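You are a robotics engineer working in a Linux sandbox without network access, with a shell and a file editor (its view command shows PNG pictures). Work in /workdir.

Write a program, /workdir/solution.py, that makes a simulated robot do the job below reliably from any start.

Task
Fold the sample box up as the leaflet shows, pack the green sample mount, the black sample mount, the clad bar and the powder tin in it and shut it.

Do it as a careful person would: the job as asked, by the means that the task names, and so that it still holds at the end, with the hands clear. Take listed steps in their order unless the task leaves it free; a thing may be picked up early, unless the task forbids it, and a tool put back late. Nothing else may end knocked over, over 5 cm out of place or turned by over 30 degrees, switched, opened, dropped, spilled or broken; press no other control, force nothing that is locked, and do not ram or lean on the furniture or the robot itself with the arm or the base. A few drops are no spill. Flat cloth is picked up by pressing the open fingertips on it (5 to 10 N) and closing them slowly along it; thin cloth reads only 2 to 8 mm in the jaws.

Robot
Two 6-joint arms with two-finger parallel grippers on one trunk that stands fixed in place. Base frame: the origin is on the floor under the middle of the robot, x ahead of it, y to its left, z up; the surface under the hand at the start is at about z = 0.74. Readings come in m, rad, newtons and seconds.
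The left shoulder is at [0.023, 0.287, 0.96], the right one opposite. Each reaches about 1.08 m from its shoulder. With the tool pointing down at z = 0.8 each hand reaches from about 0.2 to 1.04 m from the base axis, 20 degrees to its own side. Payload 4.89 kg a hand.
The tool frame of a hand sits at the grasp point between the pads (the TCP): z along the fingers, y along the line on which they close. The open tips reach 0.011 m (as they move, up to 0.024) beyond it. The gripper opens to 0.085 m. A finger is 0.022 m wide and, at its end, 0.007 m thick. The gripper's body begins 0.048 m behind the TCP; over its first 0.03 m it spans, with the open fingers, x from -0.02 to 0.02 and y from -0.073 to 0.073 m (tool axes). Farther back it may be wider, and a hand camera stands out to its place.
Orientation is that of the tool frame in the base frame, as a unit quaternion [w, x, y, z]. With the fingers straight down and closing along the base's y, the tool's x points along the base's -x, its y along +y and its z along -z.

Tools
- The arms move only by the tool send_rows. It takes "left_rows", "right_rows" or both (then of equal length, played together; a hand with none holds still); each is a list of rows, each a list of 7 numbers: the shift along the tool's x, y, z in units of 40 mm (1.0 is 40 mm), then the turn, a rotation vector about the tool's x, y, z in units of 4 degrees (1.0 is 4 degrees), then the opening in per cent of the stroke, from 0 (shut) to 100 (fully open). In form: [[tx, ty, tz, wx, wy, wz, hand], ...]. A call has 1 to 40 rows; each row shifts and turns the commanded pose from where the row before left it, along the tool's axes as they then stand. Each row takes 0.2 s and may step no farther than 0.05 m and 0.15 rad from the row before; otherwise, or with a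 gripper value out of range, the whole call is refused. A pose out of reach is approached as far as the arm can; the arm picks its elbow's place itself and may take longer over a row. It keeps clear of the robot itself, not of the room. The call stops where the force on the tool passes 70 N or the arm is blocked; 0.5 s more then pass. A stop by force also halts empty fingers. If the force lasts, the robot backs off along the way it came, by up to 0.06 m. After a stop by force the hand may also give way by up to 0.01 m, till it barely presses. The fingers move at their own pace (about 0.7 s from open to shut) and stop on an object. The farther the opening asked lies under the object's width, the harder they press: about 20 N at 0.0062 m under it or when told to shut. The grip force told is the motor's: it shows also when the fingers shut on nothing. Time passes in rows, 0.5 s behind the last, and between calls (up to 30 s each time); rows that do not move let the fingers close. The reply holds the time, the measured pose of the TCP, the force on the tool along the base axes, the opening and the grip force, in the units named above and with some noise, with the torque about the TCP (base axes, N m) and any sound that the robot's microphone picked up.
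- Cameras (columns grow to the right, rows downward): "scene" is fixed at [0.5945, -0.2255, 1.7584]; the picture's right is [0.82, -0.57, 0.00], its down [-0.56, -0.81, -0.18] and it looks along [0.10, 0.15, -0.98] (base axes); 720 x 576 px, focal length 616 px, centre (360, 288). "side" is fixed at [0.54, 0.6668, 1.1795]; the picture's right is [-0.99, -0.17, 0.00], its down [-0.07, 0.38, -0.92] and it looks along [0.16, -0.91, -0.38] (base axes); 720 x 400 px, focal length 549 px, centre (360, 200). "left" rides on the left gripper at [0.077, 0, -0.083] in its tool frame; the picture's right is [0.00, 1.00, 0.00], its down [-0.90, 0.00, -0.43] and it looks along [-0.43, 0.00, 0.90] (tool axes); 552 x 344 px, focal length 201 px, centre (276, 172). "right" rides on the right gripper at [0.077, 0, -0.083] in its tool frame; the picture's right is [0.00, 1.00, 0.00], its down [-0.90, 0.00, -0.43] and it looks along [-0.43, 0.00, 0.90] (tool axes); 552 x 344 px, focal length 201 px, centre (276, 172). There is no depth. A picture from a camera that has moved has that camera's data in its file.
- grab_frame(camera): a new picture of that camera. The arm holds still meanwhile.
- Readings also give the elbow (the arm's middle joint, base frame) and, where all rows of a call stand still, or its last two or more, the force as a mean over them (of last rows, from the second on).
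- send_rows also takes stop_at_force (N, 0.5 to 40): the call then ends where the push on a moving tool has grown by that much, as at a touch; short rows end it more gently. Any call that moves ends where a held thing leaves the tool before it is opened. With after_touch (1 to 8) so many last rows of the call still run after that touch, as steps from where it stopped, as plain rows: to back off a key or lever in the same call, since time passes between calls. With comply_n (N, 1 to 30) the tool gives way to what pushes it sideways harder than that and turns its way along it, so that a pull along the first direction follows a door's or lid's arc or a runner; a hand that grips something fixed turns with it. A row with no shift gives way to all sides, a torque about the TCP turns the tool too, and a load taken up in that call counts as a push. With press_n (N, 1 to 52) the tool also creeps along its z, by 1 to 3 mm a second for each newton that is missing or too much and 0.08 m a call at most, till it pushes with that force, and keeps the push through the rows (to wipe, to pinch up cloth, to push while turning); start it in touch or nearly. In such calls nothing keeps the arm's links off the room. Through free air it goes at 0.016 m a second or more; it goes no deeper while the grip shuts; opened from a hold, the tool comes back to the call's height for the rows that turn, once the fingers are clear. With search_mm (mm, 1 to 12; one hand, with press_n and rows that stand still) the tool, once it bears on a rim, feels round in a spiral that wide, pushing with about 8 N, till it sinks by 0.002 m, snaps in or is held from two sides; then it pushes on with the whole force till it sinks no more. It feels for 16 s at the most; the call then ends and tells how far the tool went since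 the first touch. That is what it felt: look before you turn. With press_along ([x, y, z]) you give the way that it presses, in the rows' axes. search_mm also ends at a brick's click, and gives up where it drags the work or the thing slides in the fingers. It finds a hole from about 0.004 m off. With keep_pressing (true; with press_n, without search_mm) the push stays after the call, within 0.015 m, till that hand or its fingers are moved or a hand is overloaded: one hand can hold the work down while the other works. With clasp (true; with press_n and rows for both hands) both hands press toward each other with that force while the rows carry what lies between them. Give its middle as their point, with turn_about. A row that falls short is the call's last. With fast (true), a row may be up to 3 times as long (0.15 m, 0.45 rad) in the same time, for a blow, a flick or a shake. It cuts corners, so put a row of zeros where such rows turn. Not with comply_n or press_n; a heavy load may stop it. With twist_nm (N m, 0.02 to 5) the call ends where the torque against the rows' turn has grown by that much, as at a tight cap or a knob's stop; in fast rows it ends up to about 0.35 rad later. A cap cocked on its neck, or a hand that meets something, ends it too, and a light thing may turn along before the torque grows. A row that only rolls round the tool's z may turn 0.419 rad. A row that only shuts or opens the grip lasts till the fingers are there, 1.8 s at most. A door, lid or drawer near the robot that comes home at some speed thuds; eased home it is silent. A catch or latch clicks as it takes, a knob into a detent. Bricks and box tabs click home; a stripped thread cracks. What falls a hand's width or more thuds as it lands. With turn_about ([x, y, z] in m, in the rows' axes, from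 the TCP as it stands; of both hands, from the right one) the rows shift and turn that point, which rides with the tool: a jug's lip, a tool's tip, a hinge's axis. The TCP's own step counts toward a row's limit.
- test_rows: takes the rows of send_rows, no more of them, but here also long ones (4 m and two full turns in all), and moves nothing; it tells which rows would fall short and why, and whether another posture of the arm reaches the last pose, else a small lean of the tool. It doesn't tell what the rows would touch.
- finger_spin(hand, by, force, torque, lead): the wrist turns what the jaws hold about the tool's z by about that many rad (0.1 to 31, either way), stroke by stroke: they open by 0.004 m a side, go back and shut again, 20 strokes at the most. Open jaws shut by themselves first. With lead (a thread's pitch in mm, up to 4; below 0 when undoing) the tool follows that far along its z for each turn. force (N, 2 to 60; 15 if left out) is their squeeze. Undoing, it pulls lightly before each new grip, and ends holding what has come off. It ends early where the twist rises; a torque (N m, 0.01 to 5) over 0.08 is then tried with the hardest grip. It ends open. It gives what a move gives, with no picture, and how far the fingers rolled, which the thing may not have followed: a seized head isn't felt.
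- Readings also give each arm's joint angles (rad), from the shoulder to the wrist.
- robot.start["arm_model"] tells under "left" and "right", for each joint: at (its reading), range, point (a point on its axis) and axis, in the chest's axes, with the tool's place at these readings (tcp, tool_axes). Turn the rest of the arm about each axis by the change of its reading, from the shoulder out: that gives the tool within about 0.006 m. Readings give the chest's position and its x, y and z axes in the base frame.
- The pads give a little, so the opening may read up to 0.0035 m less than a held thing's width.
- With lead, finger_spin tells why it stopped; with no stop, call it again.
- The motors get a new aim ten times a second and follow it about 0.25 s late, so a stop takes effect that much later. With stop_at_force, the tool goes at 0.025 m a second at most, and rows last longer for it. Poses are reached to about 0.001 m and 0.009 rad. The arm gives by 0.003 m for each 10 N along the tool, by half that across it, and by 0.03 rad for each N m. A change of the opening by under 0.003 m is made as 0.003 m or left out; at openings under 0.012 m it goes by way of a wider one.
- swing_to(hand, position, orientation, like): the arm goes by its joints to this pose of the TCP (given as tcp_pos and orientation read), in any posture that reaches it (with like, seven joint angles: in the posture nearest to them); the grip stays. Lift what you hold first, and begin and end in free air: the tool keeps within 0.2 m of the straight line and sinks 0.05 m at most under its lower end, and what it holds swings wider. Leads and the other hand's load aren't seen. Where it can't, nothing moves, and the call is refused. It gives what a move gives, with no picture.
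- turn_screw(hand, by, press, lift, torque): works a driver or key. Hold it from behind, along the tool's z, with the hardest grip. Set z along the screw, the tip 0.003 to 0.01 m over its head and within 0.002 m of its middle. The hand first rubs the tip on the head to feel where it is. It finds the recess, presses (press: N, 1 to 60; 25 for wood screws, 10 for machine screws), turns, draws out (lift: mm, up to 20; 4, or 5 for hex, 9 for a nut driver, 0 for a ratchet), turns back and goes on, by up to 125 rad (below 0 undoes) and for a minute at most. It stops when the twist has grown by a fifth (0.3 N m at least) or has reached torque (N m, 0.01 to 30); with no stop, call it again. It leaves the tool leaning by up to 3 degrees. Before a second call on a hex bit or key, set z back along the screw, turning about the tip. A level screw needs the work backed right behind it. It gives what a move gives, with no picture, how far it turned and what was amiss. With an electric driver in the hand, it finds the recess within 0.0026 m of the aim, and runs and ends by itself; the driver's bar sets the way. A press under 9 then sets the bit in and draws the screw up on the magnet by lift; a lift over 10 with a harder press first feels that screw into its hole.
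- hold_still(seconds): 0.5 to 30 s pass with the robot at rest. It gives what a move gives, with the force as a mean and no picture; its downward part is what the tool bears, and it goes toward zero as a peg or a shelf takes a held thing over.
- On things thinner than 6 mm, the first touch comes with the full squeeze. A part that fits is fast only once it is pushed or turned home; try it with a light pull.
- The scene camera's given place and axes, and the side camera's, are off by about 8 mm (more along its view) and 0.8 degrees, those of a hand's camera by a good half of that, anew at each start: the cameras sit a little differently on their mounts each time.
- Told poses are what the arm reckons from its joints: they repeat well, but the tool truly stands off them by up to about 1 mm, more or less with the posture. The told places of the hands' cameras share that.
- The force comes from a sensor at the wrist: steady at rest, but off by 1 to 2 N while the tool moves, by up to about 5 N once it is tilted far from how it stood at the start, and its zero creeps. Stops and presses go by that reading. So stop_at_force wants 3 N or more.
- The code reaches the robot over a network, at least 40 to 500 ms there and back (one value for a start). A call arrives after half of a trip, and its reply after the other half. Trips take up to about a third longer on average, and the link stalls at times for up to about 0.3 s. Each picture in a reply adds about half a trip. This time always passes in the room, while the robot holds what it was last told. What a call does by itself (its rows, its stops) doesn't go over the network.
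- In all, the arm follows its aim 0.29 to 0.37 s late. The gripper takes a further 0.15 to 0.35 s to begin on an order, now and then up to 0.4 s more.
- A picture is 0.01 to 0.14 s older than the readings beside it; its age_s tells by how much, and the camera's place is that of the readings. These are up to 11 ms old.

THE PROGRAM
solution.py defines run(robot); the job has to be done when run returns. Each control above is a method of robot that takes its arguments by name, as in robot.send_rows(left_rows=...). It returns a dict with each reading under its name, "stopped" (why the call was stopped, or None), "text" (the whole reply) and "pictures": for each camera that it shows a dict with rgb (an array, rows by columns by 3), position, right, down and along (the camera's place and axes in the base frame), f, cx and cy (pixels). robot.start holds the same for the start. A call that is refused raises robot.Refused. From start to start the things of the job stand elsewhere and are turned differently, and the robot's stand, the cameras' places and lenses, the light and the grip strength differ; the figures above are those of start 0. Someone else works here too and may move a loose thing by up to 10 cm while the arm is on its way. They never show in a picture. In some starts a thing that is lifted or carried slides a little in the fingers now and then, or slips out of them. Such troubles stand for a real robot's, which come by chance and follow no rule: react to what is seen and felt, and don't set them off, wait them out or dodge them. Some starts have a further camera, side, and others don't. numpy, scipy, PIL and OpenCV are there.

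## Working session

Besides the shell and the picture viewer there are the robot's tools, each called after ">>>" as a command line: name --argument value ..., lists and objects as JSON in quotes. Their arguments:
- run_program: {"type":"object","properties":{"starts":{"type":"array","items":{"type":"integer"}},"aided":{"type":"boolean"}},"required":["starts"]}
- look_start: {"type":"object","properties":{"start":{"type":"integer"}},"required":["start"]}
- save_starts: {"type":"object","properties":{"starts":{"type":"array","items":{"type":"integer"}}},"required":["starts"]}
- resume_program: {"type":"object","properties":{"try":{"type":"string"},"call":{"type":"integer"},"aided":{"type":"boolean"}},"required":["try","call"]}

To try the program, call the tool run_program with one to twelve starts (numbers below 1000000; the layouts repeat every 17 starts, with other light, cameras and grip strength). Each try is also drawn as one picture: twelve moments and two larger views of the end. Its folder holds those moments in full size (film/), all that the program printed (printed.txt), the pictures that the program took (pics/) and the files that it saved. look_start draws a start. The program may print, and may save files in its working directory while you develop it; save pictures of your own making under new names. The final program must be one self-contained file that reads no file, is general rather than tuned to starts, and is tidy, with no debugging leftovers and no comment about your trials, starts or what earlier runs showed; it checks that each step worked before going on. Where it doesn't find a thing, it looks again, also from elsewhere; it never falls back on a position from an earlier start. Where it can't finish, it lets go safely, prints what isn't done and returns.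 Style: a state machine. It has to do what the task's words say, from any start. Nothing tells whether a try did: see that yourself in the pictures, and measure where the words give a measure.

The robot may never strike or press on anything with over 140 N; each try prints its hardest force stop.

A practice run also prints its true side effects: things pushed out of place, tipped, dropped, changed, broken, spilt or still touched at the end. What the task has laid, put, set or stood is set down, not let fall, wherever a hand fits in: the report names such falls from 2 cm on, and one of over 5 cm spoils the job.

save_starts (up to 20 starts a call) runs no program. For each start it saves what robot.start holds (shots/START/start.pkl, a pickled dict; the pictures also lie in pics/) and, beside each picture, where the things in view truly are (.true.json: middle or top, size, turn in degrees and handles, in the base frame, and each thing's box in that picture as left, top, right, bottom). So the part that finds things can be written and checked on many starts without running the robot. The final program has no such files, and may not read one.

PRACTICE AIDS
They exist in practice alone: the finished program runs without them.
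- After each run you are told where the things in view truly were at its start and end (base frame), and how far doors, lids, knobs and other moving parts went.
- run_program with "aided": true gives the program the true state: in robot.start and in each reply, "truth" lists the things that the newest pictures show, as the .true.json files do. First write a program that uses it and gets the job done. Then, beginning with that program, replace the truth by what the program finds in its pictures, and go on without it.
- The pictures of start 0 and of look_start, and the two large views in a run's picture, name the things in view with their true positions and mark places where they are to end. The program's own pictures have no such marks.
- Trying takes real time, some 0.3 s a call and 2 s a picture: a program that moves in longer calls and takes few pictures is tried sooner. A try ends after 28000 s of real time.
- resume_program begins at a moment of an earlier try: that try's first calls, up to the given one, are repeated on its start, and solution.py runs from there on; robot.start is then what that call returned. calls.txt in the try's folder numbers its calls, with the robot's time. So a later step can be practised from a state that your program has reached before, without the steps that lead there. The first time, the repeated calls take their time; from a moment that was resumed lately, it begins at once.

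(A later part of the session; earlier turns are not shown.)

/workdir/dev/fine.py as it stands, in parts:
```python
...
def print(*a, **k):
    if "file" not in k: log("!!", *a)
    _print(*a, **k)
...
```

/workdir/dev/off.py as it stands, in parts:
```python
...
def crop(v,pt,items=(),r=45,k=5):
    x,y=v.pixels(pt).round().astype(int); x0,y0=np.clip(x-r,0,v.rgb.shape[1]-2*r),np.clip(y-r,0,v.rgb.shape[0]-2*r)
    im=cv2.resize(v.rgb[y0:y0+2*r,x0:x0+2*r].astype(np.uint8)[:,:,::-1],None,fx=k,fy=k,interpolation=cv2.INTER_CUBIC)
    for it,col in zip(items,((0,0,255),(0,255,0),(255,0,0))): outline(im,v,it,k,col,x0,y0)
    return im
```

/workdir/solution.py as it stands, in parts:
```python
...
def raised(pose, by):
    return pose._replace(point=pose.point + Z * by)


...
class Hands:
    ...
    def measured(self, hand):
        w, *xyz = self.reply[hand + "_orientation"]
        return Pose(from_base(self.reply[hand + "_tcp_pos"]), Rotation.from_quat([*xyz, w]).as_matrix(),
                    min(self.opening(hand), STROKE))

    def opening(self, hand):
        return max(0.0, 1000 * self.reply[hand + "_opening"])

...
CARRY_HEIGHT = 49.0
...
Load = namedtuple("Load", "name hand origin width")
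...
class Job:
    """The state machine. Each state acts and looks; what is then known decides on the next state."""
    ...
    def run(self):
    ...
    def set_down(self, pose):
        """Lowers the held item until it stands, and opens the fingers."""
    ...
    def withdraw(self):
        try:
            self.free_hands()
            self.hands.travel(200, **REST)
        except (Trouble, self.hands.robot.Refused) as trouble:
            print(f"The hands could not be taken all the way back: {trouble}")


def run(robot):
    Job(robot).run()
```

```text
truly, at the start (base frame, m): sample box middle [0.613, -0.225, 0.742], turned -64.0 degrees; green sample mount middle [0.466, -0.064, 0.75], turned 173.0 degrees; sample box inside top [0.615, -0.225, 0.743], turned -64.0 degrees; black sample mount middle [0.576, -0.031, 0.75], turned -170.0 degrees; clad bar middle [0.467, -0.442, 0.749], turned 25.0 degrees; powder tin middle [0.61, -0.454, 0.752], turned 139.0 degrees; outer cone middle [0.63, 0.215, 0.876], turned -90.0 degrees; union nut middle [0.63, 0.215, 0.839], turned -90.0 degrees; sample box left back ear middle [0.65, -0.084, 0.742], turned to 0.0 degrees (shut 90.0, open 0.0); sample box left side middle [0.564, -0.126, 0.742], turned to -0.0 degrees (shut 90.0, open 0.0); scrap tray middle [0.71, 0.06, 0.752], turned -90.0 degrees; sample box left lid wing middle [0.739, -0.051, 0.741], turned to 0.0 degrees (shut 90.0, open 0.0); sample box right front ear middle [0.574, -0.368, 0.742], turned to -0.0 degrees (shut 90.0, open 0.0); sample box left front ear middle [0.477, -0.169, 0.742], turned to -0.0 degrees (shut 90.0, open 0.0); sample box right side middle [0.662, -0.325, 0.742], turned to -0.0 degrees (shut 90.0, open 0.0); sample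 box back wall middle [0.7, -0.183, 0.742], turned to -0.1 degrees (shut 90.0, open 0.0)
truly, at the end (base frame, m): sample box middle [0.517, -0.177, 0.741], turned -83.0 degrees; green sample mount middle [0.487, -0.147, 0.753], turned 179.0 degrees; sample box inside top [0.519, -0.177, 0.743], turned -83.0 degrees; black sample mount middle [0.54, -0.14, 0.753], turned -163.0 degrees; clad bar middle [0.553, -0.21, 0.752], turned 97.0 degrees; powder tin middle [0.498, -0.212, 0.755], turned 146.0 degrees; sample box right front ear middle [0.452, -0.253, 0.761], turned to 89.5 degrees (shut 90.0, open 0.0); sample box wall top middle [0.444, -0.186, 0.78], turned to 89.9 degrees (shut 90.0, open 0.0); sample box front wall middle [0.441, -0.186, 0.761], turned to 89.2 degrees (shut 90.0, open 0.0); sample box inner wall middle [0.448, -0.185, 0.761], turned to 89.1 degrees (shut 90.0, open 0.0); sample box lid flap middle [0.453, -0.184, 0.76], turned to 98.0 degrees (shut 90.0, open 0.0); sample box right side middle [0.528, -0.268, 0.761], turned to 89.6 degrees (shut 90.0, open 0.0); sample box right lid wing middle [0.53, -0.264, 0.763], turned to 87.1 degrees (shut 90.0, open 0.0); sample box lid middle [0.521, -0.176, 0.778], turned to 91.5 degrees (shut 90.0, open 0.0); sample box left front ear middle [0.436, -0.119, 0.761], turned to 89.5 degrees (shut 90.0, open 0.0); burnt lens middle [0.6, 0.355, 0.748], turned -90.0 degrees
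truly, parts that move: sample box left back ear turns from 90 (shut) to 0 (open) degrees: 0 at the start, -43.6 to 154 on the way, 90.1 at the end; sample box left side turns from 90 (shut) to 0 (open) degrees: -0 at the start, -0.1 to 150.2 on the way, 89.3 at the end; sample box left lid wing turns from 90 (shut) to 0 (open) degrees: 0 at the start, 0 to 123.4 on the way, 87.1 at the end; sample box right front ear turns from 90 (shut) to 0 (open) degrees: -0 at the start, -50.4 to 154.2 on the way, 89.5 at the end; sample box left front ear turns from 90 (shut) to 0 (open) degrees: -0 at the start, -43.7 to 154.2 on the way, 89.5 at the end; sample box right side turns from 90 (shut) to 0 (open) degrees: -0 at the start, -0.1 to 152 on the way, 89.6 at the end; sample box back wall turns from 90 (shut) to 0 (open) degrees: -0.1 at the start, -0.3 to 88 on the way, 88 at the end; sample box inner wall turns from 90 (shut) to 0 (open) degrees: 0 at the start, -0.6 to 109 on the way, 89.1 at the end
The box is folded, packed and shut.

start 283: the program ran to its end; ended at 1130 s after 506 calls; force stops 0; side effects: none; picture: runs/093_start283/film.png
truly, at the start (base frame, m): sample box middle [0.579, -0.287, 0.742], turned -104.0 degrees; green sample mount middle [0.566, -0.004, 0.75], turned 153.0 degrees; sample box inside top [0.58, -0.288, 0.743], turned -104.0 degrees; black sample mount middle [0.468, -0.082, 0.75], turned -112.0 degrees; clad bar middle [0.634, -0.481, 0.749], turned -104.0 degrees; powder tin middle [0.769, -0.435, 0.755], turned -49.0 degrees; outer cone middle [0.63, 0.215, 0.876], turned -90.0 degrees; scrap tray middle [0.71, 0.06, 0.752], turned -90.0 degrees; union nut middle [0.63, 0.215, 0.839], turned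 -90.0 degrees; sample box left side middle [0.606, -0.18, 0.742], turned to -0.0 degrees (shut 90.0, open 0.0); sample box left front ear middle [0.512, -0.156, 0.742], turned to -0.0 degrees (shut 90.0, open 0.0); sample box left back ear middle [0.699, -0.204, 0.742], turned to 0.0 degrees (shut 90.0, open 0.0); sample box right front ear middle [0.457, -0.37, 0.741], turned to 0.0 degrees (shut 90.0, open 0.0); sample box right side middle [0.551, -0.395, 0.741], turned to 0.0 degrees (shut 90.0, open 0.0); head leaflet middle [0.919, 0.215, 0.873], turned -90.0 degrees; sample box left lid wing middle [0.788, -0.236, 0.741], turned to 0.0 degrees (shut 90.0, open 0.0)
truly, at the end (base frame, m): sample box middle [0.518, -0.167, 0.741], turned -86.0 degrees; green sample mount middle [0.489, -0.138, 0.753], turned 157.0 degrees; sample box inside top [0.519, -0.167, 0.743], turned -86.0 degrees; black sample mount middle [0.544, -0.134, 0.753], turned -107.0 degrees; clad bar middle [0.551, -0.198, 0.752], turned -85.0 degrees; powder tin middle [0.499, -0.204, 0.755], turned -45.0 degrees; sample box right front ear middle [0.45, -0.24, 0.761], turned to 89.5 degrees (shut 90.0, open 0.0); sample box wall top middle [0.444, -0.173, 0.78], turned to 92.2 degrees (shut 90.0, open 0.0); sample box front wall middle [0.441, -0.173, 0.761], turned to 89.2 degrees (shut 90.0, open 0.0); sample box inner wall middle [0.448, -0.172, 0.761], turned to 86.8 degrees (shut 90.0, open 0.0); sample box right side middle [0.525, -0.258, 0.761], turned to 89.6 degrees (shut 90.0, open 0.0); sample box lid flap middle [0.455, -0.172, 0.758], turned to 100.9 degrees (shut 90.0, open 0.0); sample box right lid wing middle [0.527, -0.254, 0.762], turned to 87.1 degrees (shut 90.0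, open 0.0); sample box lid middle [0.522, -0.167, 0.777], turned to 92.3 degrees (shut 90.0, open 0.0); sample box left front ear middle [0.439, -0.105, 0.761], turned to 89.5 degrees (shut 90.0, open 0.0); burnt lens middle [0.6, 0.355, 0.748], turned -90.0 degrees
truly, parts that move: sample box left side turns from 90 (shut) to 0 (open) degrees: -0 at the start, -0.2 to 150.6 on the way, 89.4 at the end; sample box left front ear turns from 90 (shut) to 0 (open) degrees: -0 at the start, -45.3 to 151.5 on the way, 89.5 at the end; sample box left back ear turns from 90 (shut) to 0 (open) degrees: 0 at the start, -45.3 to 152.3 on the way, 90 at the end; sample box right front ear turns from 90 (shut) to 0 (open) degrees: 0 at the start, -48.8 to 153.7 on the way, 89.5 at the end; sample box right side turns from 90 (shut) to 0 (open) degrees: 0 at the start, -0.1 to 151.5 on the way, 89.6 at the end; sample box left lid wing turns from 90 (shut) to 0 (open) degrees: 0 at the start, 0 to 123.8 on the way, 87.1 at the end; sample box inner wall turns from 90 (shut) to 0 (open) degrees: 0 at the start, -0.1 to 108.6 on the way, 86.8 at the end; sample box wall top turns from 90 (shut) to 0 (open) degrees: 0 at the start, -0.4 to 98.5 on the way, 92.2 at the end
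shut: the box is not as expected
The box is folded, packed and shut.

start 284: the program ran to its end; ended at 1001 s after 434 calls; force stops 0; side effects: none; picture: runs/093_start284/film.png
truly, at the start (base frame, m): sample box middle [0.562, -0.19, 0.741], turned -65.0 degrees; green sample mount middle [0.535, 0.058, 0.75], turned -35.0 degrees; sample box inside top [0.563, -0.189, 0.743], turned -65.0 degrees; black sample mount middle [0.605, 0.087, 0.75], turned -111.0 degrees; clad bar middle [0.659, -0.488, 0.749], turned -155.0 degrees; powder tin middle [0.581, -0.407, 0.752], turned 88.0 degrees; sample box right front ear middle [0.521, -0.332, 0.741], turned to 0.0 degrees (shut 90.0, open 0.0); sample box right side middle [0.609, -0.29, 0.741], turned to 0.0 degrees (shut 90.0, open 0.0); sample box wall top middle [0.454, -0.241, 0.741], turned to -0.0 degrees (shut 90.0, open 0.0); sample box inner wall middle [0.434, -0.25, 0.741], turned to 0.0 degrees (shut 90.0, open 0.0); sample box front wall middle [0.475, -0.231, 0.741], turned to -0.0 degrees (shut 90.0, open 0.0); outer cone middle [0.63, 0.265, 0.876], turned -90.0 degrees; sample box right back ear middle [0.696, -0.249, 0.741], turned to 0.0 degrees (shut 90.0, open 0.0); union nut middle [0.63, 0.265, 0.839], turned -90.0 degrees; sample box left back ear middle [0.601, -0.049, 0.741], turned to 0.0 degrees (shut 90.0, open 0.0); sample box left side middle [0.514, -0.089, 0.741], turned to 0.0 degrees (shut 90.0, open 0.0)
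truly, at the end (base frame, m): sample box middle [0.516, -0.146, 0.741], turned -84.0 degrees; green sample mount middle [0.487, -0.115, 0.753], turned -29.0 degrees; sample box inside top [0.517, -0.146, 0.743], turned -84.0 degrees; black sample mount middle [0.54, -0.109, 0.753], turned -105.0 degrees; clad bar middle [0.55, -0.178, 0.752], turned -84.0 degrees; powder tin middle [0.495, -0.18, 0.755], turned 94.0 degrees; sample box right front ear middle [0.45, -0.221, 0.761], turned to 89.5 degrees (shut 90.0, open 0.0); sample box wall top middle [0.442, -0.154, 0.78], turned to 91.3 degrees (shut 90.0, open 0.0); sample box front wall middle [0.439, -0.154, 0.761], turned to 89.2 degrees (shut 90.0, open 0.0); sample box inner wall middle [0.446, -0.153, 0.761], turned to 87.7 degrees (shut 90.0, open 0.0); sample box right side middle [0.525, -0.237, 0.761], turned to 89.6 degrees (shut 90.0, open 0.0); sample box right lid wing middle [0.528, -0.233, 0.762], turned to 87.1 degrees (shut 90.0, open 0.0); sample box lid flap middle [0.453, -0.153, 0.758], turned to 99.4 degrees (shut 90.0, open 0.0); outer cone middle [0.63, 0.265, 0.876], turned -90.0 degrees; union nut middle [0.63, 0.265, 0.839], turned -90.0 degrees; burnt lens middle [0.6, 0.405, 0.748], turned -90.0 degrees
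truly, parts that move: sample box right front ear turns from 90 (shut) to 0 (open) degrees: 0 at the start, -49.2 to 152.4 on the way, 89.5 at the end; sample box right side turns from 90 (shut) to 0 (open) degrees: 0 at the start, 0 to 151.6 on the way, 89.6 at the end; sample box wall top turns from 90 (shut) to 0 (open) degrees: -0 at the start, -0.2 to 98.6 on the way, 91.3 at the end; sample box inner wall turns from 90 (shut) to 0 (open) degrees: 0 at the start, 0 to 108.5 on the way, 87.7 at the end; sample box front wall turns from 90 (shut) to 0 (open) degrees: -0 at the start, -0 to 90.7 on the way, 89.2 at the end; sample box right back ear turns from 90 (shut) to 0 (open) degrees: 0 at the start, -49.1 to 153.9 on the way, 90.1 at the end; sample box left back ear turns from 90 (shut) to 0 (open) degrees: 0 at the start, -39.6 to 155 on the way, 90.2 at the end; sample box left side turns from 90 (shut) to 0 (open) degrees: 0 at the start, -0.1 to 149.2 on the way, 89.5 at the end
The box is folded, packed and shut.

start 285: the program ran to its end; ended at 1039 s after 475 calls; force stops 0; side effects: none; picture: runs/093_start285/film.png
truly, at the start (base frame, m): sample box middle [0.713, -0.141, 0.741], turned -87.0 degrees; green sample mount middle [0.618, 0.032, 0.75], turned 40.0 degrees; sample box inside top [0.714, -0.14, 0.743], turned -87.0 degrees; black sample mount middle [0.835, 0.038, 0.75], turned -58.0 degrees; clad bar middle [0.58, -0.363, 0.749], turned 102.0 degrees; powder tin middle [0.741, -0.411, 0.752], turned 127.0 degrees; sample box left front ear middle [0.61, -0.034, 0.741], turned to 0.0 degrees (shut 90.0, open 0.0); sample box right front ear middle [0.621, -0.256, 0.741], turned to 0.0 degrees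 (shut 90.0, open 0.0); outer cone middle [0.73, 0.315, 0.876], turned -90.0 degrees; sample box right side middle [0.718, -0.252, 0.741], turned to 0.0 degrees (shut 90.0, open 0.0); union nut middle [0.73, 0.315, 0.839], turned -90.0 degrees; sample box left side middle [0.708, -0.029, 0.741], turned to 0.0 degrees (shut 90.0, open 0.0); sample box right back ear middle [0.813, -0.247, 0.741], turned to 0.0 degrees (shut 90.0, open 0.0); sample box inner wall middle [0.571, -0.147, 0.741], turned to 0.0 degrees (shut 90.0, open 0.0); sample box wall top middle [0.594, -0.146, 0.741], turned to 0.0 degrees (shut 90.0, open 0.0); sample box front wall middle [0.617, -0.145, 0.741], turned to -0.0 degrees (shut 90.0, open 0.0)
truly, at the end (base frame, m): sample box middle [0.598, -0.142, 0.741], turned -85.0 degrees; green sample mount middle [0.57, -0.111, 0.753], turned 45.0 degrees; sample box inside top [0.6, -0.142, 0.743], turned -85.0 degrees; black sample mount middle [0.623, -0.107, 0.753], turned -53.0 degrees; clad bar middle [0.631, -0.173, 0.752], turned 95.0 degrees; powder tin middle [0.578, -0.176, 0.755], turned 130.0 degrees; sample box right front ear middle [0.53, -0.215, 0.761], turned to 89.5 degrees (shut 90.0, open 0.0); sample box wall top middle [0.525, -0.148, 0.78], turned to 90.8 degrees (shut 90.0, open 0.0); sample box front wall middle [0.521, -0.148, 0.761], turned to 89.2 degrees (shut 90.0, open 0.0); sample box inner wall middle [0.529, -0.148, 0.761], turned to 88.2 degrees (shut 90.0, open 0.0); sample box lid flap middle [0.534, -0.147, 0.76], turned to 98.9 degrees (shut 90.0, open 0.0); sample box right side middle [0.606, -0.233, 0.761], turned to 89.4 degrees (shut 90.0, open 0.0); sample box right lid wing middle [0.608,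 -0.229, 0.763], turned to 87.1 degrees (shut 90.0, open 0.0); sample box left front ear middle [0.519, -0.081, 0.761], turned to 89.5 degrees (shut 90.0, open 0.0); sample box lid middle [0.603, -0.142, 0.778], turned to 91.5 degrees (shut 90.0, open 0.0); outer cone middle [0.73, 0.315, 0.876], turned -90.0 degrees
truly, parts that move: sample box left front ear turns from 90 (shut) to 0 (open) degrees: 0 at the start, -42.2 to 151.6 on the way, 89.5 at the end; sample box right front ear turns from 90 (shut) to 0 (open) degrees: 0 at the start, -43.6 to 154.2 on the way, 89.5 at the end; sample box right side turns from 90 (shut) to 0 (open) degrees: 0 at the start, -0.1 to 150.2 on the way, 89.4 at the end; sample box left side turns from 90 (shut) to 0 (open) degrees: 0 at the start, -0.1 to 149.8 on the way, 89.4 at the end; sample box right back ear turns from 90 (shut) to 0 (open) degrees: 0 at the start, -43.6 to 154.3 on the way, 90.1 at the end; sample box inner wall turns from 90 (shut) to 0 (open) degrees: 0 at the start, -0.4 to 109 on the way, 88.2 at the end; sample box wall top turns from 90 (shut) to 0 (open) degrees: 0 at the start, -0.4 to 98.3 on the way, 90.8 at the end; sample box front wall turns from 90 (shut) to 0 (open) degrees: -0 at the start, -0 to 90.7 on the way, 89.2 at the end
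pack powder tin: the powder tin is not between the fingers
The box is folded, packed and shut.

start 286: the program ran to its end; ended at 1108 s after 471 calls; force stops 0; side effects: none; picture: runs/093_start286/film.png
truly, at the start (base frame, m): sample box middle [0.666, -0.234, 0.741], turned -119.0 degrees; green sample mount middle [0.661, 0.084, 0.75], turned 90.0 degrees; sample box inside top [0.667, -0.235, 0.743], turned -119.0 degrees; black sample mount middle [0.604, -0.013, 0.75], turned 51.0 degrees; clad bar middle [0.574, -0.554, 0.749], turned -12.0 degrees; powder tin middle [0.663, -0.428, 0.752], turned -103.0 degrees; outer cone middle [0.68, 0.265, 0.876], turned -90.0 degrees; union nut middle [0.68, 0.265, 0.839], turned -90.0 degrees; scrap tray middle [0.76, 0.11, 0.752], turned -90.0 degrees; sample box left front ear middle [0.635, -0.09, 0.741], turned to 0.0 degrees (shut 90.0, open 0.0); sample box right front ear middle [0.527, -0.283, 0.741], turned to 0.0 degrees (shut 90.0, open 0.0); sample box left side middle [0.72, -0.137, 0.741], turned to 0.0 degrees (shut 90.0, open 0.0); sample box right side middle [0.611, -0.331, 0.741], turned to 0.0 degrees (shut 90.0, open 0.0); sample box inner wall middle [0.542, -0.165, 0.741], turned to 0.0 degrees (shut 90.0, open 0.0); sample box wall top middle [0.562, -0.176, 0.741], turned to 0.0 degrees (shut 90.0, open 0.0); sample box front wall middle [0.582, -0.187, 0.741], turned to -0.0 degrees (shut 90.0, open 0.0)
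truly, at the end (base frame, m): sample box middle [0.567, -0.143, 0.741], turned -87.0 degrees; green sample mount middle [0.54, -0.111, 0.753], turned 93.0 degrees; sample box inside top [0.569, -0.143, 0.743], turned -87.0 degrees; black sample mount middle [0.594, -0.107, 0.753], turned 55.0 degrees; clad bar middle [0.601, -0.173, 0.752], turned -87.0 degrees; powder tin middle [0.544, -0.178, 0.755], turned -100.0 degrees; sample box right front ear middle [0.498, -0.214, 0.761], turned to 89.5 degrees (shut 90.0, open 0.0); sample box wall top middle [0.494, -0.147, 0.78], turned to 90.4 degrees (shut 90.0, open 0.0); sample box front wall middle [0.49, -0.147, 0.761], turned to 89.2 degrees (shut 90.0, open 0.0); sample box inner wall middle [0.498, -0.147, 0.761], turned to 88.6 degrees (shut 90.0, open 0.0); sample box lid flap middle [0.503, -0.147, 0.76], turned to 97.7 degrees (shut 90.0, open 0.0); sample box right side middle [0.572, -0.234, 0.761], turned to 89.5 degrees (shut 90.0, open 0.0); sample box right lid wing middle [0.575, -0.23, 0.763], turned to 87.1 degrees (shut 90.0, open 0.0); outer cone middle [0.68, 0.265, 0.876], turned -90.0 degrees; union nut middle [0.68, 0.265, 0.839], turned -90.0 degrees; sample box lid middle [0.572, -0.143, 0.778], turned to 91.6 degrees (shut 90.0, open 0.0)
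truly, parts that move: sample box left front ear turns from 90 (shut) to 0 (open) degrees: 0 at the start, -35.9 to 154.8 on the way, 89.5 at the end; sample box right front ear turns from 90 (shut) to 0 (open) degrees: 0 at the start, -44.9 to 150.8 on the way, 89.5 at the end; sample box left side turns from 90 (shut) to 0 (open) degrees: 0 at the start, -0.1 to 148.3 on the way, 89.2 at the end; sample box right side turns from 90 (shut) to 0 (open) degrees: 0 at the start, -0.1 to 150.5 on the way, 89.5 at the end; sample box inner wall turns from 90 (shut) to 0 (open) degrees: 0 at the start, -0.6 to 109.4 on the way, 88.6 at the end; sample box wall top turns from 90 (shut) to 0 (open) degrees: 0 at the start, -0.4 to 98.4 on the way, 90.4 at the end; sample box front wall turns from 90 (shut) to 0 (open) degrees: -0 at the start, -0 to 90.7 on the way, 89.2 at the end; sample box back wall turns from 90 (shut) to 0 (open) degrees: -0 at the start, -0.3 to 87.8 on the way, 87.8 at the end
The box is folded, packed and shut.

start 287: the program ran to its end; ended at 1288 s after 568 calls; force stops 0; side effects: none; picture: runs/093_start287/film.png
truly, at the start (base frame, m): sample box middle [0.731, -0.256, 0.741], turned -82.0 degrees; green sample mount middle [0.647, -0.032, 0.75], turned 92.0 degrees; sample box inside top [0.733, -0.256, 0.743], turned -82.0 degrees; black sample mount middle [0.864, -0.048, 0.75], turned -61.0 degrees; clad bar middle [0.974, -0.405, 0.749], turned -41.0 degrees; powder tin middle [0.588, -0.436, 0.752], turned 143.0 degrees; outer cone middle [0.78, 0.265, 0.876], turned -90.0 degrees; union nut middle [0.78, 0.265, 0.839], turned -90.0 degrees; scrap tray middle [0.86, 0.11, 0.752], turned -90.0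 degrees; sample box right front ear middle [0.649, -0.379, 0.741], turned to 0.0 degrees (shut 90.0, open 0.0); sample box inner wall middle [0.591, -0.275, 0.741], turned to 0.0 degrees (shut 90.0, open 0.0); sample box wall top middle [0.613, -0.272, 0.741], turned to 0.0 degrees (shut 90.0, open 0.0); sample box front wall middle [0.636, -0.269, 0.741], turned to -0.0 degrees (shut 90.0, open 0.0); sample box left side middle [0.716, -0.146, 0.741], turned to 0.0 degrees (shut 90.0, open 0.0); sample box left front ear middle [0.62, -0.159, 0.741], turned to 0.0 degrees (shut 90.0, open 0.0); sample box right side middle [0.746, -0.367, 0.741], turned to 0.0 degrees (shut 90.0, open 0.0)
truly, at the end (base frame, m): sample box middle [0.641, -0.149, 0.741], turned -85.0 degrees; green sample mount middle [0.613, -0.118, 0.753], turned 83.0 degrees; sample box inside top [0.642, -0.149, 0.743], turned -85.0 degrees; black sample mount middle [0.667, -0.114, 0.753], turned -56.0 degrees; clad bar middle [0.674, -0.18, 0.752], turned -85.0 degrees; powder tin middle [0.62, -0.184, 0.755], turned 148.0 degrees; sample box right front ear middle [0.573, -0.222, 0.761], turned to 89.5 degrees (shut 90.0, open 0.0); sample box wall top middle [0.567, -0.155, 0.78], turned to 91.9 degrees (shut 90.0, open 0.0); sample box front wall middle [0.564, -0.155, 0.761], turned to 89.2 degrees (shut 90.0, open 0.0); sample box inner wall middle [0.571, -0.155, 0.761], turned to 87.0 degrees (shut 90.0, open 0.0); sample box lid flap middle [0.577, -0.154, 0.759], turned to 98.8 degrees (shut 90.0, open 0.0); sample box right side middle [0.648, -0.24, 0.761], turned to 89.4 degrees (shut 90.0, open 0.0); sample box right lid wing middle [0.651, -0.236, 0.762], turned to 87.1 degrees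 (shut 90.0, open 0.0); sample box left front ear middle [0.562, -0.088, 0.761], turned to 89.5 degrees (shut 90.0, open 0.0)
truly, parts that move: sample box right front ear turns from 90 (shut) to 0 (open) degrees: 0 at the start, -41.8 to 152.4 on the way, 89.5 at the end; sample box inner wall turns from 90 (shut) to 0 (open) degrees: 0 at the start, 0 to 109.1 on the way, 87 at the end; sample box wall top turns from 90 (shut) to 0 (open) degrees: 0 at the start, -0.4 to 98.2 on the way, 91.9 at the end; sample box front wall turns from 90 (shut) to 0 (open) degrees: -0 at the start, -0 to 90.7 on the way, 89.2 at the end; sample box left side turns from 90 (shut) to 0 (open) degrees: 0 at the start, -0.2 to 147.9 on the way, 89.3 at the end; sample box left front ear turns from 90 (shut) to 0 (open) degrees: 0 at the start, -34.3 to 154.3 on the way, 89.5 at the end; sample box right side turns from 90 (shut) to 0 (open) degrees: 0 at the start, -0.1 to 149.7 on the way, 89.4 at the end; sample box back wall turns from 90 (shut) to 0 (open) degrees: -0 at the start, -0.3 to 90.6 on the way, 90.6 at the end
park green sample mount: the green sample mount is not between the fingers
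park green sample mount: the green sample mount slipped out of the fingers
The box is folded, packed and shut.
```

```bash
cd /workdir && python3 dev/montage66.py 093 2>&1 | tail -3; tail -75 runs/093_start283/calls.txt | awk '{printf "%s ", $0; if (NR%4==0) print ""}'; echo; ls runs/093_start283/pics | grep png | tail -22; grep -n "not as expected" -B28 -A6 solution.py | sed -n 1,70p; sed -n '/    def shut(self)/,/# ------/p' solution.py
```

```text
432 922.7 s send_rows 433 923.8 s send_rows 434 924.7 s send_rows 435 926.7 s send_rows 
436 934.3 s hold_still 437 937.0 s send_rows 438 942.6 s send_rows 439 947.3 s send_rows 
440 948.3 s send_rows 441 948.3 s grab_frame 442 948.5 s grab_frame 443 948.5 s grab_frame 
444 956.4 s send_rows 445 956.5 s grab_frame 446 961.1 s send_rows 447 961.2 s grab_frame 
448 961.3 s grab_frame 449 961.4 s grab_frame 450 966.1 s send_rows 451 968.0 s send_rows 
452 969.6 s send_rows 453 977.1 s send_rows 454 982.7 s hold_still 455 984.0 s send_rows 
456 984.9 s send_rows 457 989.5 s send_rows 458 991.7 s send_rows 459 993.4 s send_rows 
460 994.8 s send_rows 461 996.1 s send_rows 462 997.5 s send_rows 463 998.8 s send_rows 
464 1000.7 s send_rows 465 1002.7 s send_rows 466 1005.0 s send_rows 467 1008.0 s send_rows 
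468 1009.9 s send_rows 469 1011.4 s send_rows 470 1013.8 s send_rows 471 1021.4 s hold_still 
472 1022.3 s send_rows 473 1023.2 s send_rows 474 1025.8 s send_rows 475 1025.8 s grab_frame 
476 1026.0 s grab_frame 477 1026.1 s grab_frame 478 1056.2 s send_rows 479 1057.2 s send_rows 
480 1061.1 s send_rows 481 1061.2 s grab_frame 482 1072.3 s send_rows 483 1072.3 s grab_frame 
484 1072.4 s grab_frame 485 1072.5 s grab_frame 486 1083.6 s send_rows 487 1083.7 s grab_frame 
488 1089.0 s send_rows 489 1089.0 s grab_frame 490 1089.1 s grab_frame 491 1089.2 s grab_frame 
492 1096.0 s send_rows 493 1098.0 s send_rows 494 1100.9 s send_rows 495 1102.8 s send_rows 
496 1104.4 s send_rows 497 1106.7 s send_rows 498 1114.3 s hold_still 499 1115.6 s send_rows 
500 1118.2 s send_rows 501 1118.2 s grab_frame 502 1118.3 s grab_frame 503 1118.4 s grab_frame 
504 1125.3 s send_rows 505 1126.3 s send_rows 506 1130.2 s send_rows 
457_scene.png
476_left.png
477_right.png
478_scene.png
480_scene.png
482_left.png
483_right.png
484_scene.png
511_left.png
512_right.png
513_scene.png
517_scene.png
519_left.png
520_right.png
521_scene.png
523_scene.png
525_left.png
526_right.png
527_scene.png
537_left.png
538_right.png
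539_scene.png
1266-
1267-    def doubt(self, name):
1268-        """Has the item looked for elsewhere next time, unless all the table has been searched for it in vain."""
1269-        if name not in self.sought:
1270-            self.doubted.append(self.items[name])
1271-
1272-    def left_to_do(self):
1273-        folding = ["folding the box"] if self.table is None or self.next_fold() else []
1274-        return folding + [f"packing the {name}" for name in ITEMS if not self.packed(name)] + ["shutting the box"]
1275-
1276-    # ------------------------------------------------------------ looking
1277-
1278-    def view(self, camera):
1279-        picture = self.hands.picture(camera)
1280-        return View(camera, picture, self.errors[camera], np.vstack([self.hands.balls(hand) for hand in HANDS]))
1281-
1282-    def expect(self, folds, *mishaps):
1283-        """Notes what the next moves should make of these folds, and what else they might."""
1284-        self.guesses = [folds, *mishaps, {name: self.folds[name] for name in folds}]
1285-        self.folds.update(folds)
1286-
1287-    def look(self, *hands):
1288-        """Finds the box near its last place, and measures the folds that may have changed."""
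1289-        views = [self.view(camera) for camera in (*hands, "scene")]
1290-        fit = self.measure(views, self.box)
1291-        if fit.match < 0.6:
1292-            fit = best([fit, self.measure(views, self.box_in(views[-1]).place)])
1293-        if fit.match < 0.5 or fit.doubt > 1.0:
1294:            raise Trouble("the box is not as expected")
1295-        self.box_moved(fit.place)
1296-        self.folds = fit.folds
1297-        self.guesses = [{name: fit.folds[name] for name in ("back wall", "lid") if fit.folds[name] > 25}]
1298-        return views[-1]
1299-
1300-    def box_in(self, scene):
    def shut(self):
        """Lowers the lid, steers the flap inside the front wall, and presses the lid home."""
        hands, front = self.hands, self.at_front_wall

        def on_top(lid, step):
            return self.on_lid_corner(90, lid, 110, max(0, 90 - lid), -45, lean=0, opening=0, step=step)

        self.overview()
        if not all(map(self.packed, ITEMS)):
            return
        self.let_go()
        self.look(*HANDS)
        if self.slope() < 140:
            self.lower_lid()
        else:
            self.expect(AJAR, SHUT, SPRUNG)
            hands.travel(self.headroom(), left=front(-110, 90), right=on_top(55, 40))
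        hands.move_both({"left": [front(-110, 75), front(-95, 51)], "right": [on_top(72, 8)]})
        hands.move("left", front(-64, 51, 3))
        hands.move("right", on_top(80, 3))
        hands.move("left", front(-90, 56, 8))
        hands.move("right", on_top(85, 4), on_top(90, 4), on_top(93, 4), stop_at_force=15)
        is_home = hands.tip("right")[2] < 41
        if is_home:
            self.expect(SHUT, AJAR, SPRUNG)
            hands.wait(7)
        hands.shift("right", 12 * Z, 4)
        self.let_go()
        self.look(*HANDS)
        if is_home and 176 < self.slope() < 188 and min(self.folds[name] for name in AJAR) > 45:
            self.done.add("shut")

    # ------------------------------------------------------------ when something goes wrong
```

View /workdir/dev/o.png

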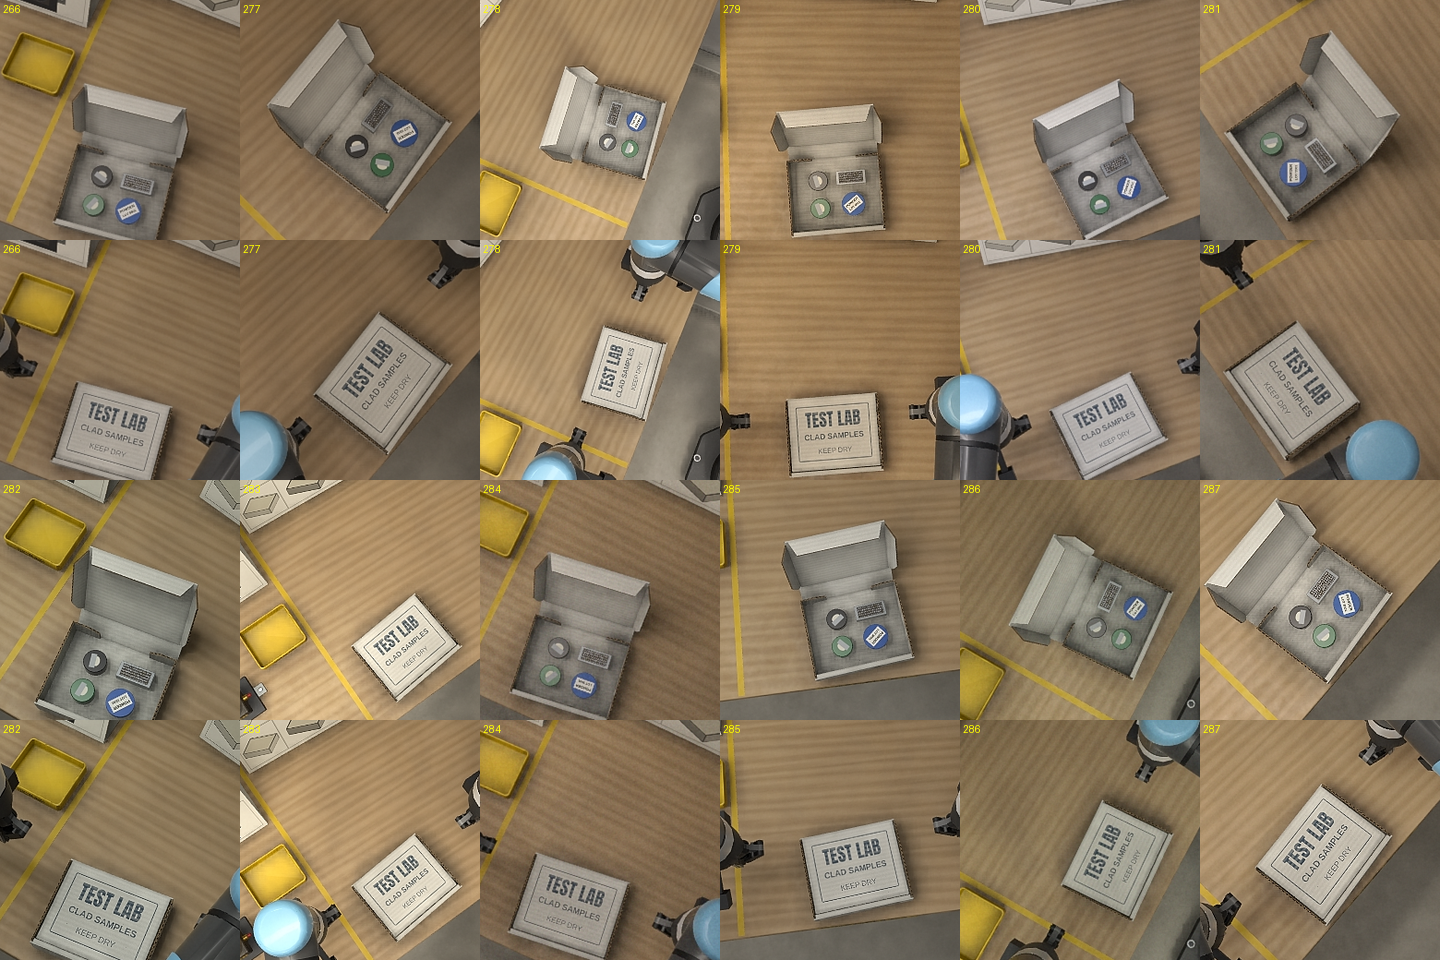

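```bash
cd /workdir && python3 - <<'EOF'
from PIL import Image
d='runs/093_start283/pics/'
o=Image.new('RGB',(1656,688+0))
for i,n in enumerate(['480_scene.png','511_left.png','512_right.png','513_scene.png','537_left.png','538_right.png']):
    im=Image.open(d+n).convert('RGB')
    if 'scene' in n: im=im.crop((84,200,636,544))
    o.paste(im,((i%3)*552,(i//3)*344))
o.save('dev/o2.png')
EOF
sed -n '/^class Job/,/def run/p' dev/final_v12.py | head -30; grep -n "^ITEMS" -A8 dev/final_v12.py; grep -n "def grasp_pose" -A10 dev/final_v12.py; grep -n "^CARRY_HEIGHT" dev/final_v12.py; sed -n '/^class Hands/,/def measured/p' dev/final_v12.py
```

```text
class Job:
    """The state machine. Each state acts and looks; what is then known decides on the next state."""

    TRIES = {"place": 14, "pack": 12, "find_items": 20, "lock_front": 5}

    def __init__(self, robot):
        self.hands = Hands(robot)
        self.errors = {camera: np.zeros(6) for camera in (*HANDS, "scene")}
        self.box = self.table = self.clutter = self.fixtures = None
        self.holding = self.carrying = self.unconfirmed = None
        self.folds = dict(FLAT)
        self.guesses = [{}]
        self.items, self.doubted = {}, []
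        self.faint, self.fallen, self.sought, self.done = set(), set(), set(), set()
        self.visits = Counter()

    def run(self):
576:ITEMS = {
577-    "green sample mount": Shape(40, 40, 20, 0, "green", "bright"),
578-    "black sample mount": Shape(40, 40, 20, 0, "grey", "bright"),
579-    "clad bar": Shape(60, 28, 18, 0, "grey", "rough"),
580-    "powder tin": Shape(47, 47, 24, 16, "blue", "bright"),
581-}
582-PACKING = dict(zip(ITEMS, [(-24, 34), (30, 34), (32, -33), (-23, -33)]))
583-
584-
1030:def grasp_pose(grasp, place, lift=0.0, spread=0.0):
1031-    """The hand at an item, the lowest edge of its fingertips just over the item's foot."""
1032-    axes = down(grasp.camera, grasp.lean)
1033-    pose = tip_pose(place, Z * (3.5 + 11 * abs(sin(grasp.lean)) + lift), axes, grasp.width)
1034-    return pose._replace(opening=min(grasp.width + spread, STROKE))
1035-
1036-
1037:def grasp_poses(grasp, place, foot=0.0):
1038-    """The poses that need room when an item is taken up or set down: over it, round it and on it."""
1039-    return [grasp_pose(grasp, place, lift, spread) for lift, spread in ((75, 18), (foot, 18), (foot, 0))]
1040-
1041-
1042-def grasps(shape, leans):
1043-    """Ways to take an item; the camera's heading counts from the item's own."""
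1044-    if shape.is_round:
1045-        ways = [(shape.width, camera) for camera in range(0, 360, 15)]
1046-    else:
1047-        ways = [(shape.width, 0), (shape.width, 180), (shape.length, 90), (shape.length, 270)]
965:CARRY_HEIGHT = 49.0
class Hands:
    """Moves the two hands through poses given in table coordinates."""

    GIVE = vec(0.2, 0.2, 0.4)  # mm per newton along the tool's axes

    def __init__(self, robot):
        self.robot = robot
        self.reply = robot.start
        self.arms = {hand: Arm(robot.start, hand) for hand in HANDS}
        self.aim = {hand: self.measured(hand) for hand in HANDS}
        self.clicks = 0

    def measured(self, hand):
```

View /workdir/dev/o2.png

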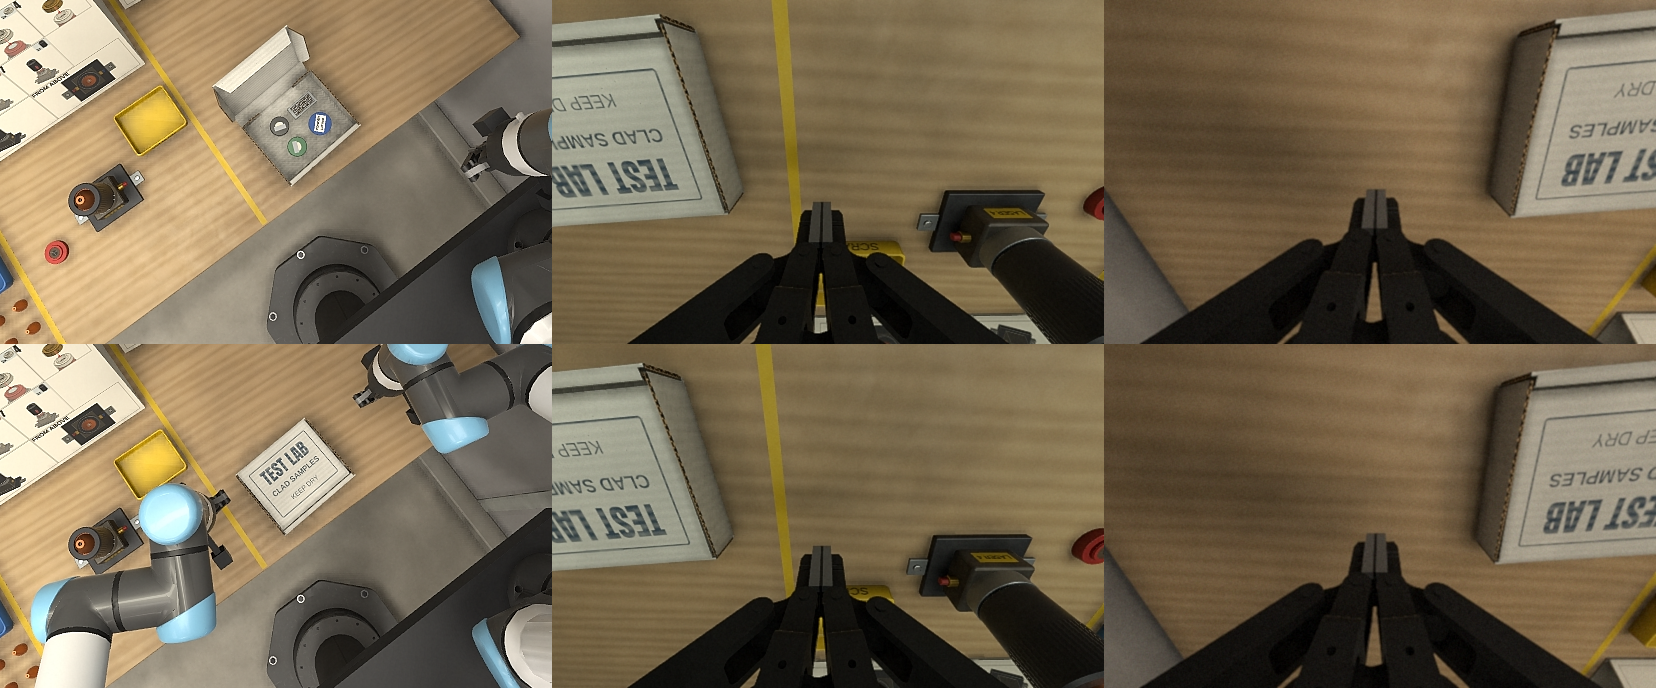

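```bash
cd /workdir && python3 - <<'EOF'
s=open('dev/final_v12.py').read()
s=s.replace('''def run(robot):
    Job(robot).run()
''','''def run(robot):
    job = Job(robot)
    hands = job.hands
    now = hands.measured("right")._replace(opening=37.0)
    hands.aim["right"] = now
    print("opening", hands.opening("right"), "z", now.point)
    job.carrying = Load("powder tin", "right", raised(now, -CARRY_HEIGHT), 47)
    try:
        job.set_down(raised(now, -CARRY_HEIGHT))
        print("set down normally")
    except Trouble as t:
        print("Trouble:", t, "| fallen", job.fallen, "| carrying", job.carrying, "|", hands.reply["stopped"])
    job.withdraw()
''')
open('solution.py','w').write(s)
EOF
```

```text
(no output)
```

>>> resume_program --try "091_start266" --call 21

```text
start 266: the program ran to its end; ended at 63 s after 5 calls; force stops 0; side effects: none; picture: runs/094_start266/film.png
truly, at the start (base frame, m): sample box middle [0.579, -0.287, 0.742], turned -104.0 degrees; green sample mount middle [0.566, -0.004, 0.75], turned 153.0 degrees; sample box inside top [0.58, -0.288, 0.743], turned -104.0 degrees; black sample mount middle [0.468, -0.082, 0.75], turned -112.0 degrees; clad bar middle [0.634, -0.481, 0.749], turned -104.0 degrees; powder tin middle [0.769, -0.435, 0.755], turned -49.0 degrees; sample box left front ear middle [0.512, -0.156, 0.742], turned to -0.0 degrees (shut 90.0, open 0.0); sample box left side middle [0.606, -0.18, 0.742], turned to -0.0 degrees (shut 90.0, open 0.0); outer cone middle [0.63, 0.215, 0.876], turned -90.0 degrees; scrap tray middle [0.71, 0.06, 0.752], turned -90.0 degrees; union nut middle [0.63, 0.215, 0.839], turned -90.0 degrees; sample box left back ear middle [0.699, -0.204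, 0.742], turned to 0.0 degrees (shut 90.0, open 0.0); sample box front wall middle [0.485, -0.263, 0.742], turned to 0.0 degrees (shut 90.0, open 0.0); sample box right front ear middle [0.457, -0.37, 0.741], turned to 0.0 degrees (shut 90.0, open 0.0); sample box wall top middle [0.463, -0.258, 0.742], turned to 0.0 degrees (shut 90.0, open 0.0); sample box inner wall middle [0.441, -0.252, 0.742], turned to 0.0 degrees (shut 90.0, open 0.0)
truly, at the end (base frame, m): sample box middle [0.579, -0.287, 0.742], turned -104.0 degrees; green sample mount middle [0.566, -0.004, 0.75], turned 153.0 degrees; sample box inside top [0.58, -0.288, 0.743], turned -104.0 degrees; black sample mount middle [0.468, -0.082, 0.75], turned -112.0 degrees; clad bar middle [0.634, -0.481, 0.749], turned -104.0 degrees; powder tin middle [0.751, -0.488, 0.752], turned -82.0 degrees; sample box right front ear middle [0.457, -0.37, 0.742], turned to 0.0 degrees (shut 90.0, open 0.0); sample box inner wall middle [0.441, -0.252, 0.742], turned to -0.0 degrees (shut 90.0, open 0.0); sample box wall top middle [0.463, -0.258, 0.742], turned to -0.0 degrees (shut 90.0, open 0.0); sample box front wall middle [0.485, -0.263, 0.742], turned to -0.0 degrees (shut 90.0, open 0.0); sample box right side middle [0.551, -0.395, 0.742], turned to 0.0 degrees (shut 90.0, open 0.0); burnt lens middle [0.6, 0.355, 0.748], turned -90.0 degrees; outer cone middle [0.63, 0.215, 0.876], turned -90.0 degrees; union nut middle [0.63, 0.215, 0.839], turned -90.0 degrees; sample box left front ear middle [0.512, -0.156, 0.741], turned to -0.0 degrees (shut 90.0, open 0.0); sample box right back ear middle [0.643, -0.418, 0.742], turned to 0.0 degrees (shut 90.0, open 0.0)
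truly, parts that move: sample box left front ear turns from 90 (shut) to 0 (open) degrees: -0 at the start, -0 to -0 on the way, -0 at the end; sample box left side turns from 90 (shut) to 0 (open) degrees: -0 at the start, -0 to -0 on the way, -0 at the end; sample box left back ear turns from 90 (shut) to 0 (open) degrees: 0 at the start, 0 to 0 on the way, -0 at the end; sample box front wall turns from 90 (shut) to 0 (open) degrees: 0 at the start, 0 to 0 on the way, -0 at the end; sample box right front ear turns from 90 (shut) to 0 (open) degrees: 0 at the start, 0 to 0 on the way, 0 at the end; sample box wall top turns from 90 (shut) to 0 (open) degrees: 0 at the start, 0 to 0 on the way, -0 at the end; sample box inner wall turns from 90 (shut) to 0 (open) degrees: 0 at the start, 0 to 0 on the way, -0 at the end; sample box right side turns from 90 (shut) to 0 (open) degrees: 0 at the start, 0 to 0 on the way, 0 at the end
opening 46.699999999999996 z [ 746.9 -493.5   74.7]
Trouble: the powder tin slipped out of the fingers | fallen {'powder tin'} | carrying None | stopped in row 7 (right hand): the held thing left the tool; the commanded pose is now the measured one
```

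```bash
cd /workdir && cp dev/final_v12.py solution.py && md5sum solution.py
```

```text
133a5cf5a9eca351c4ede1c092fb2395  solution.py
```

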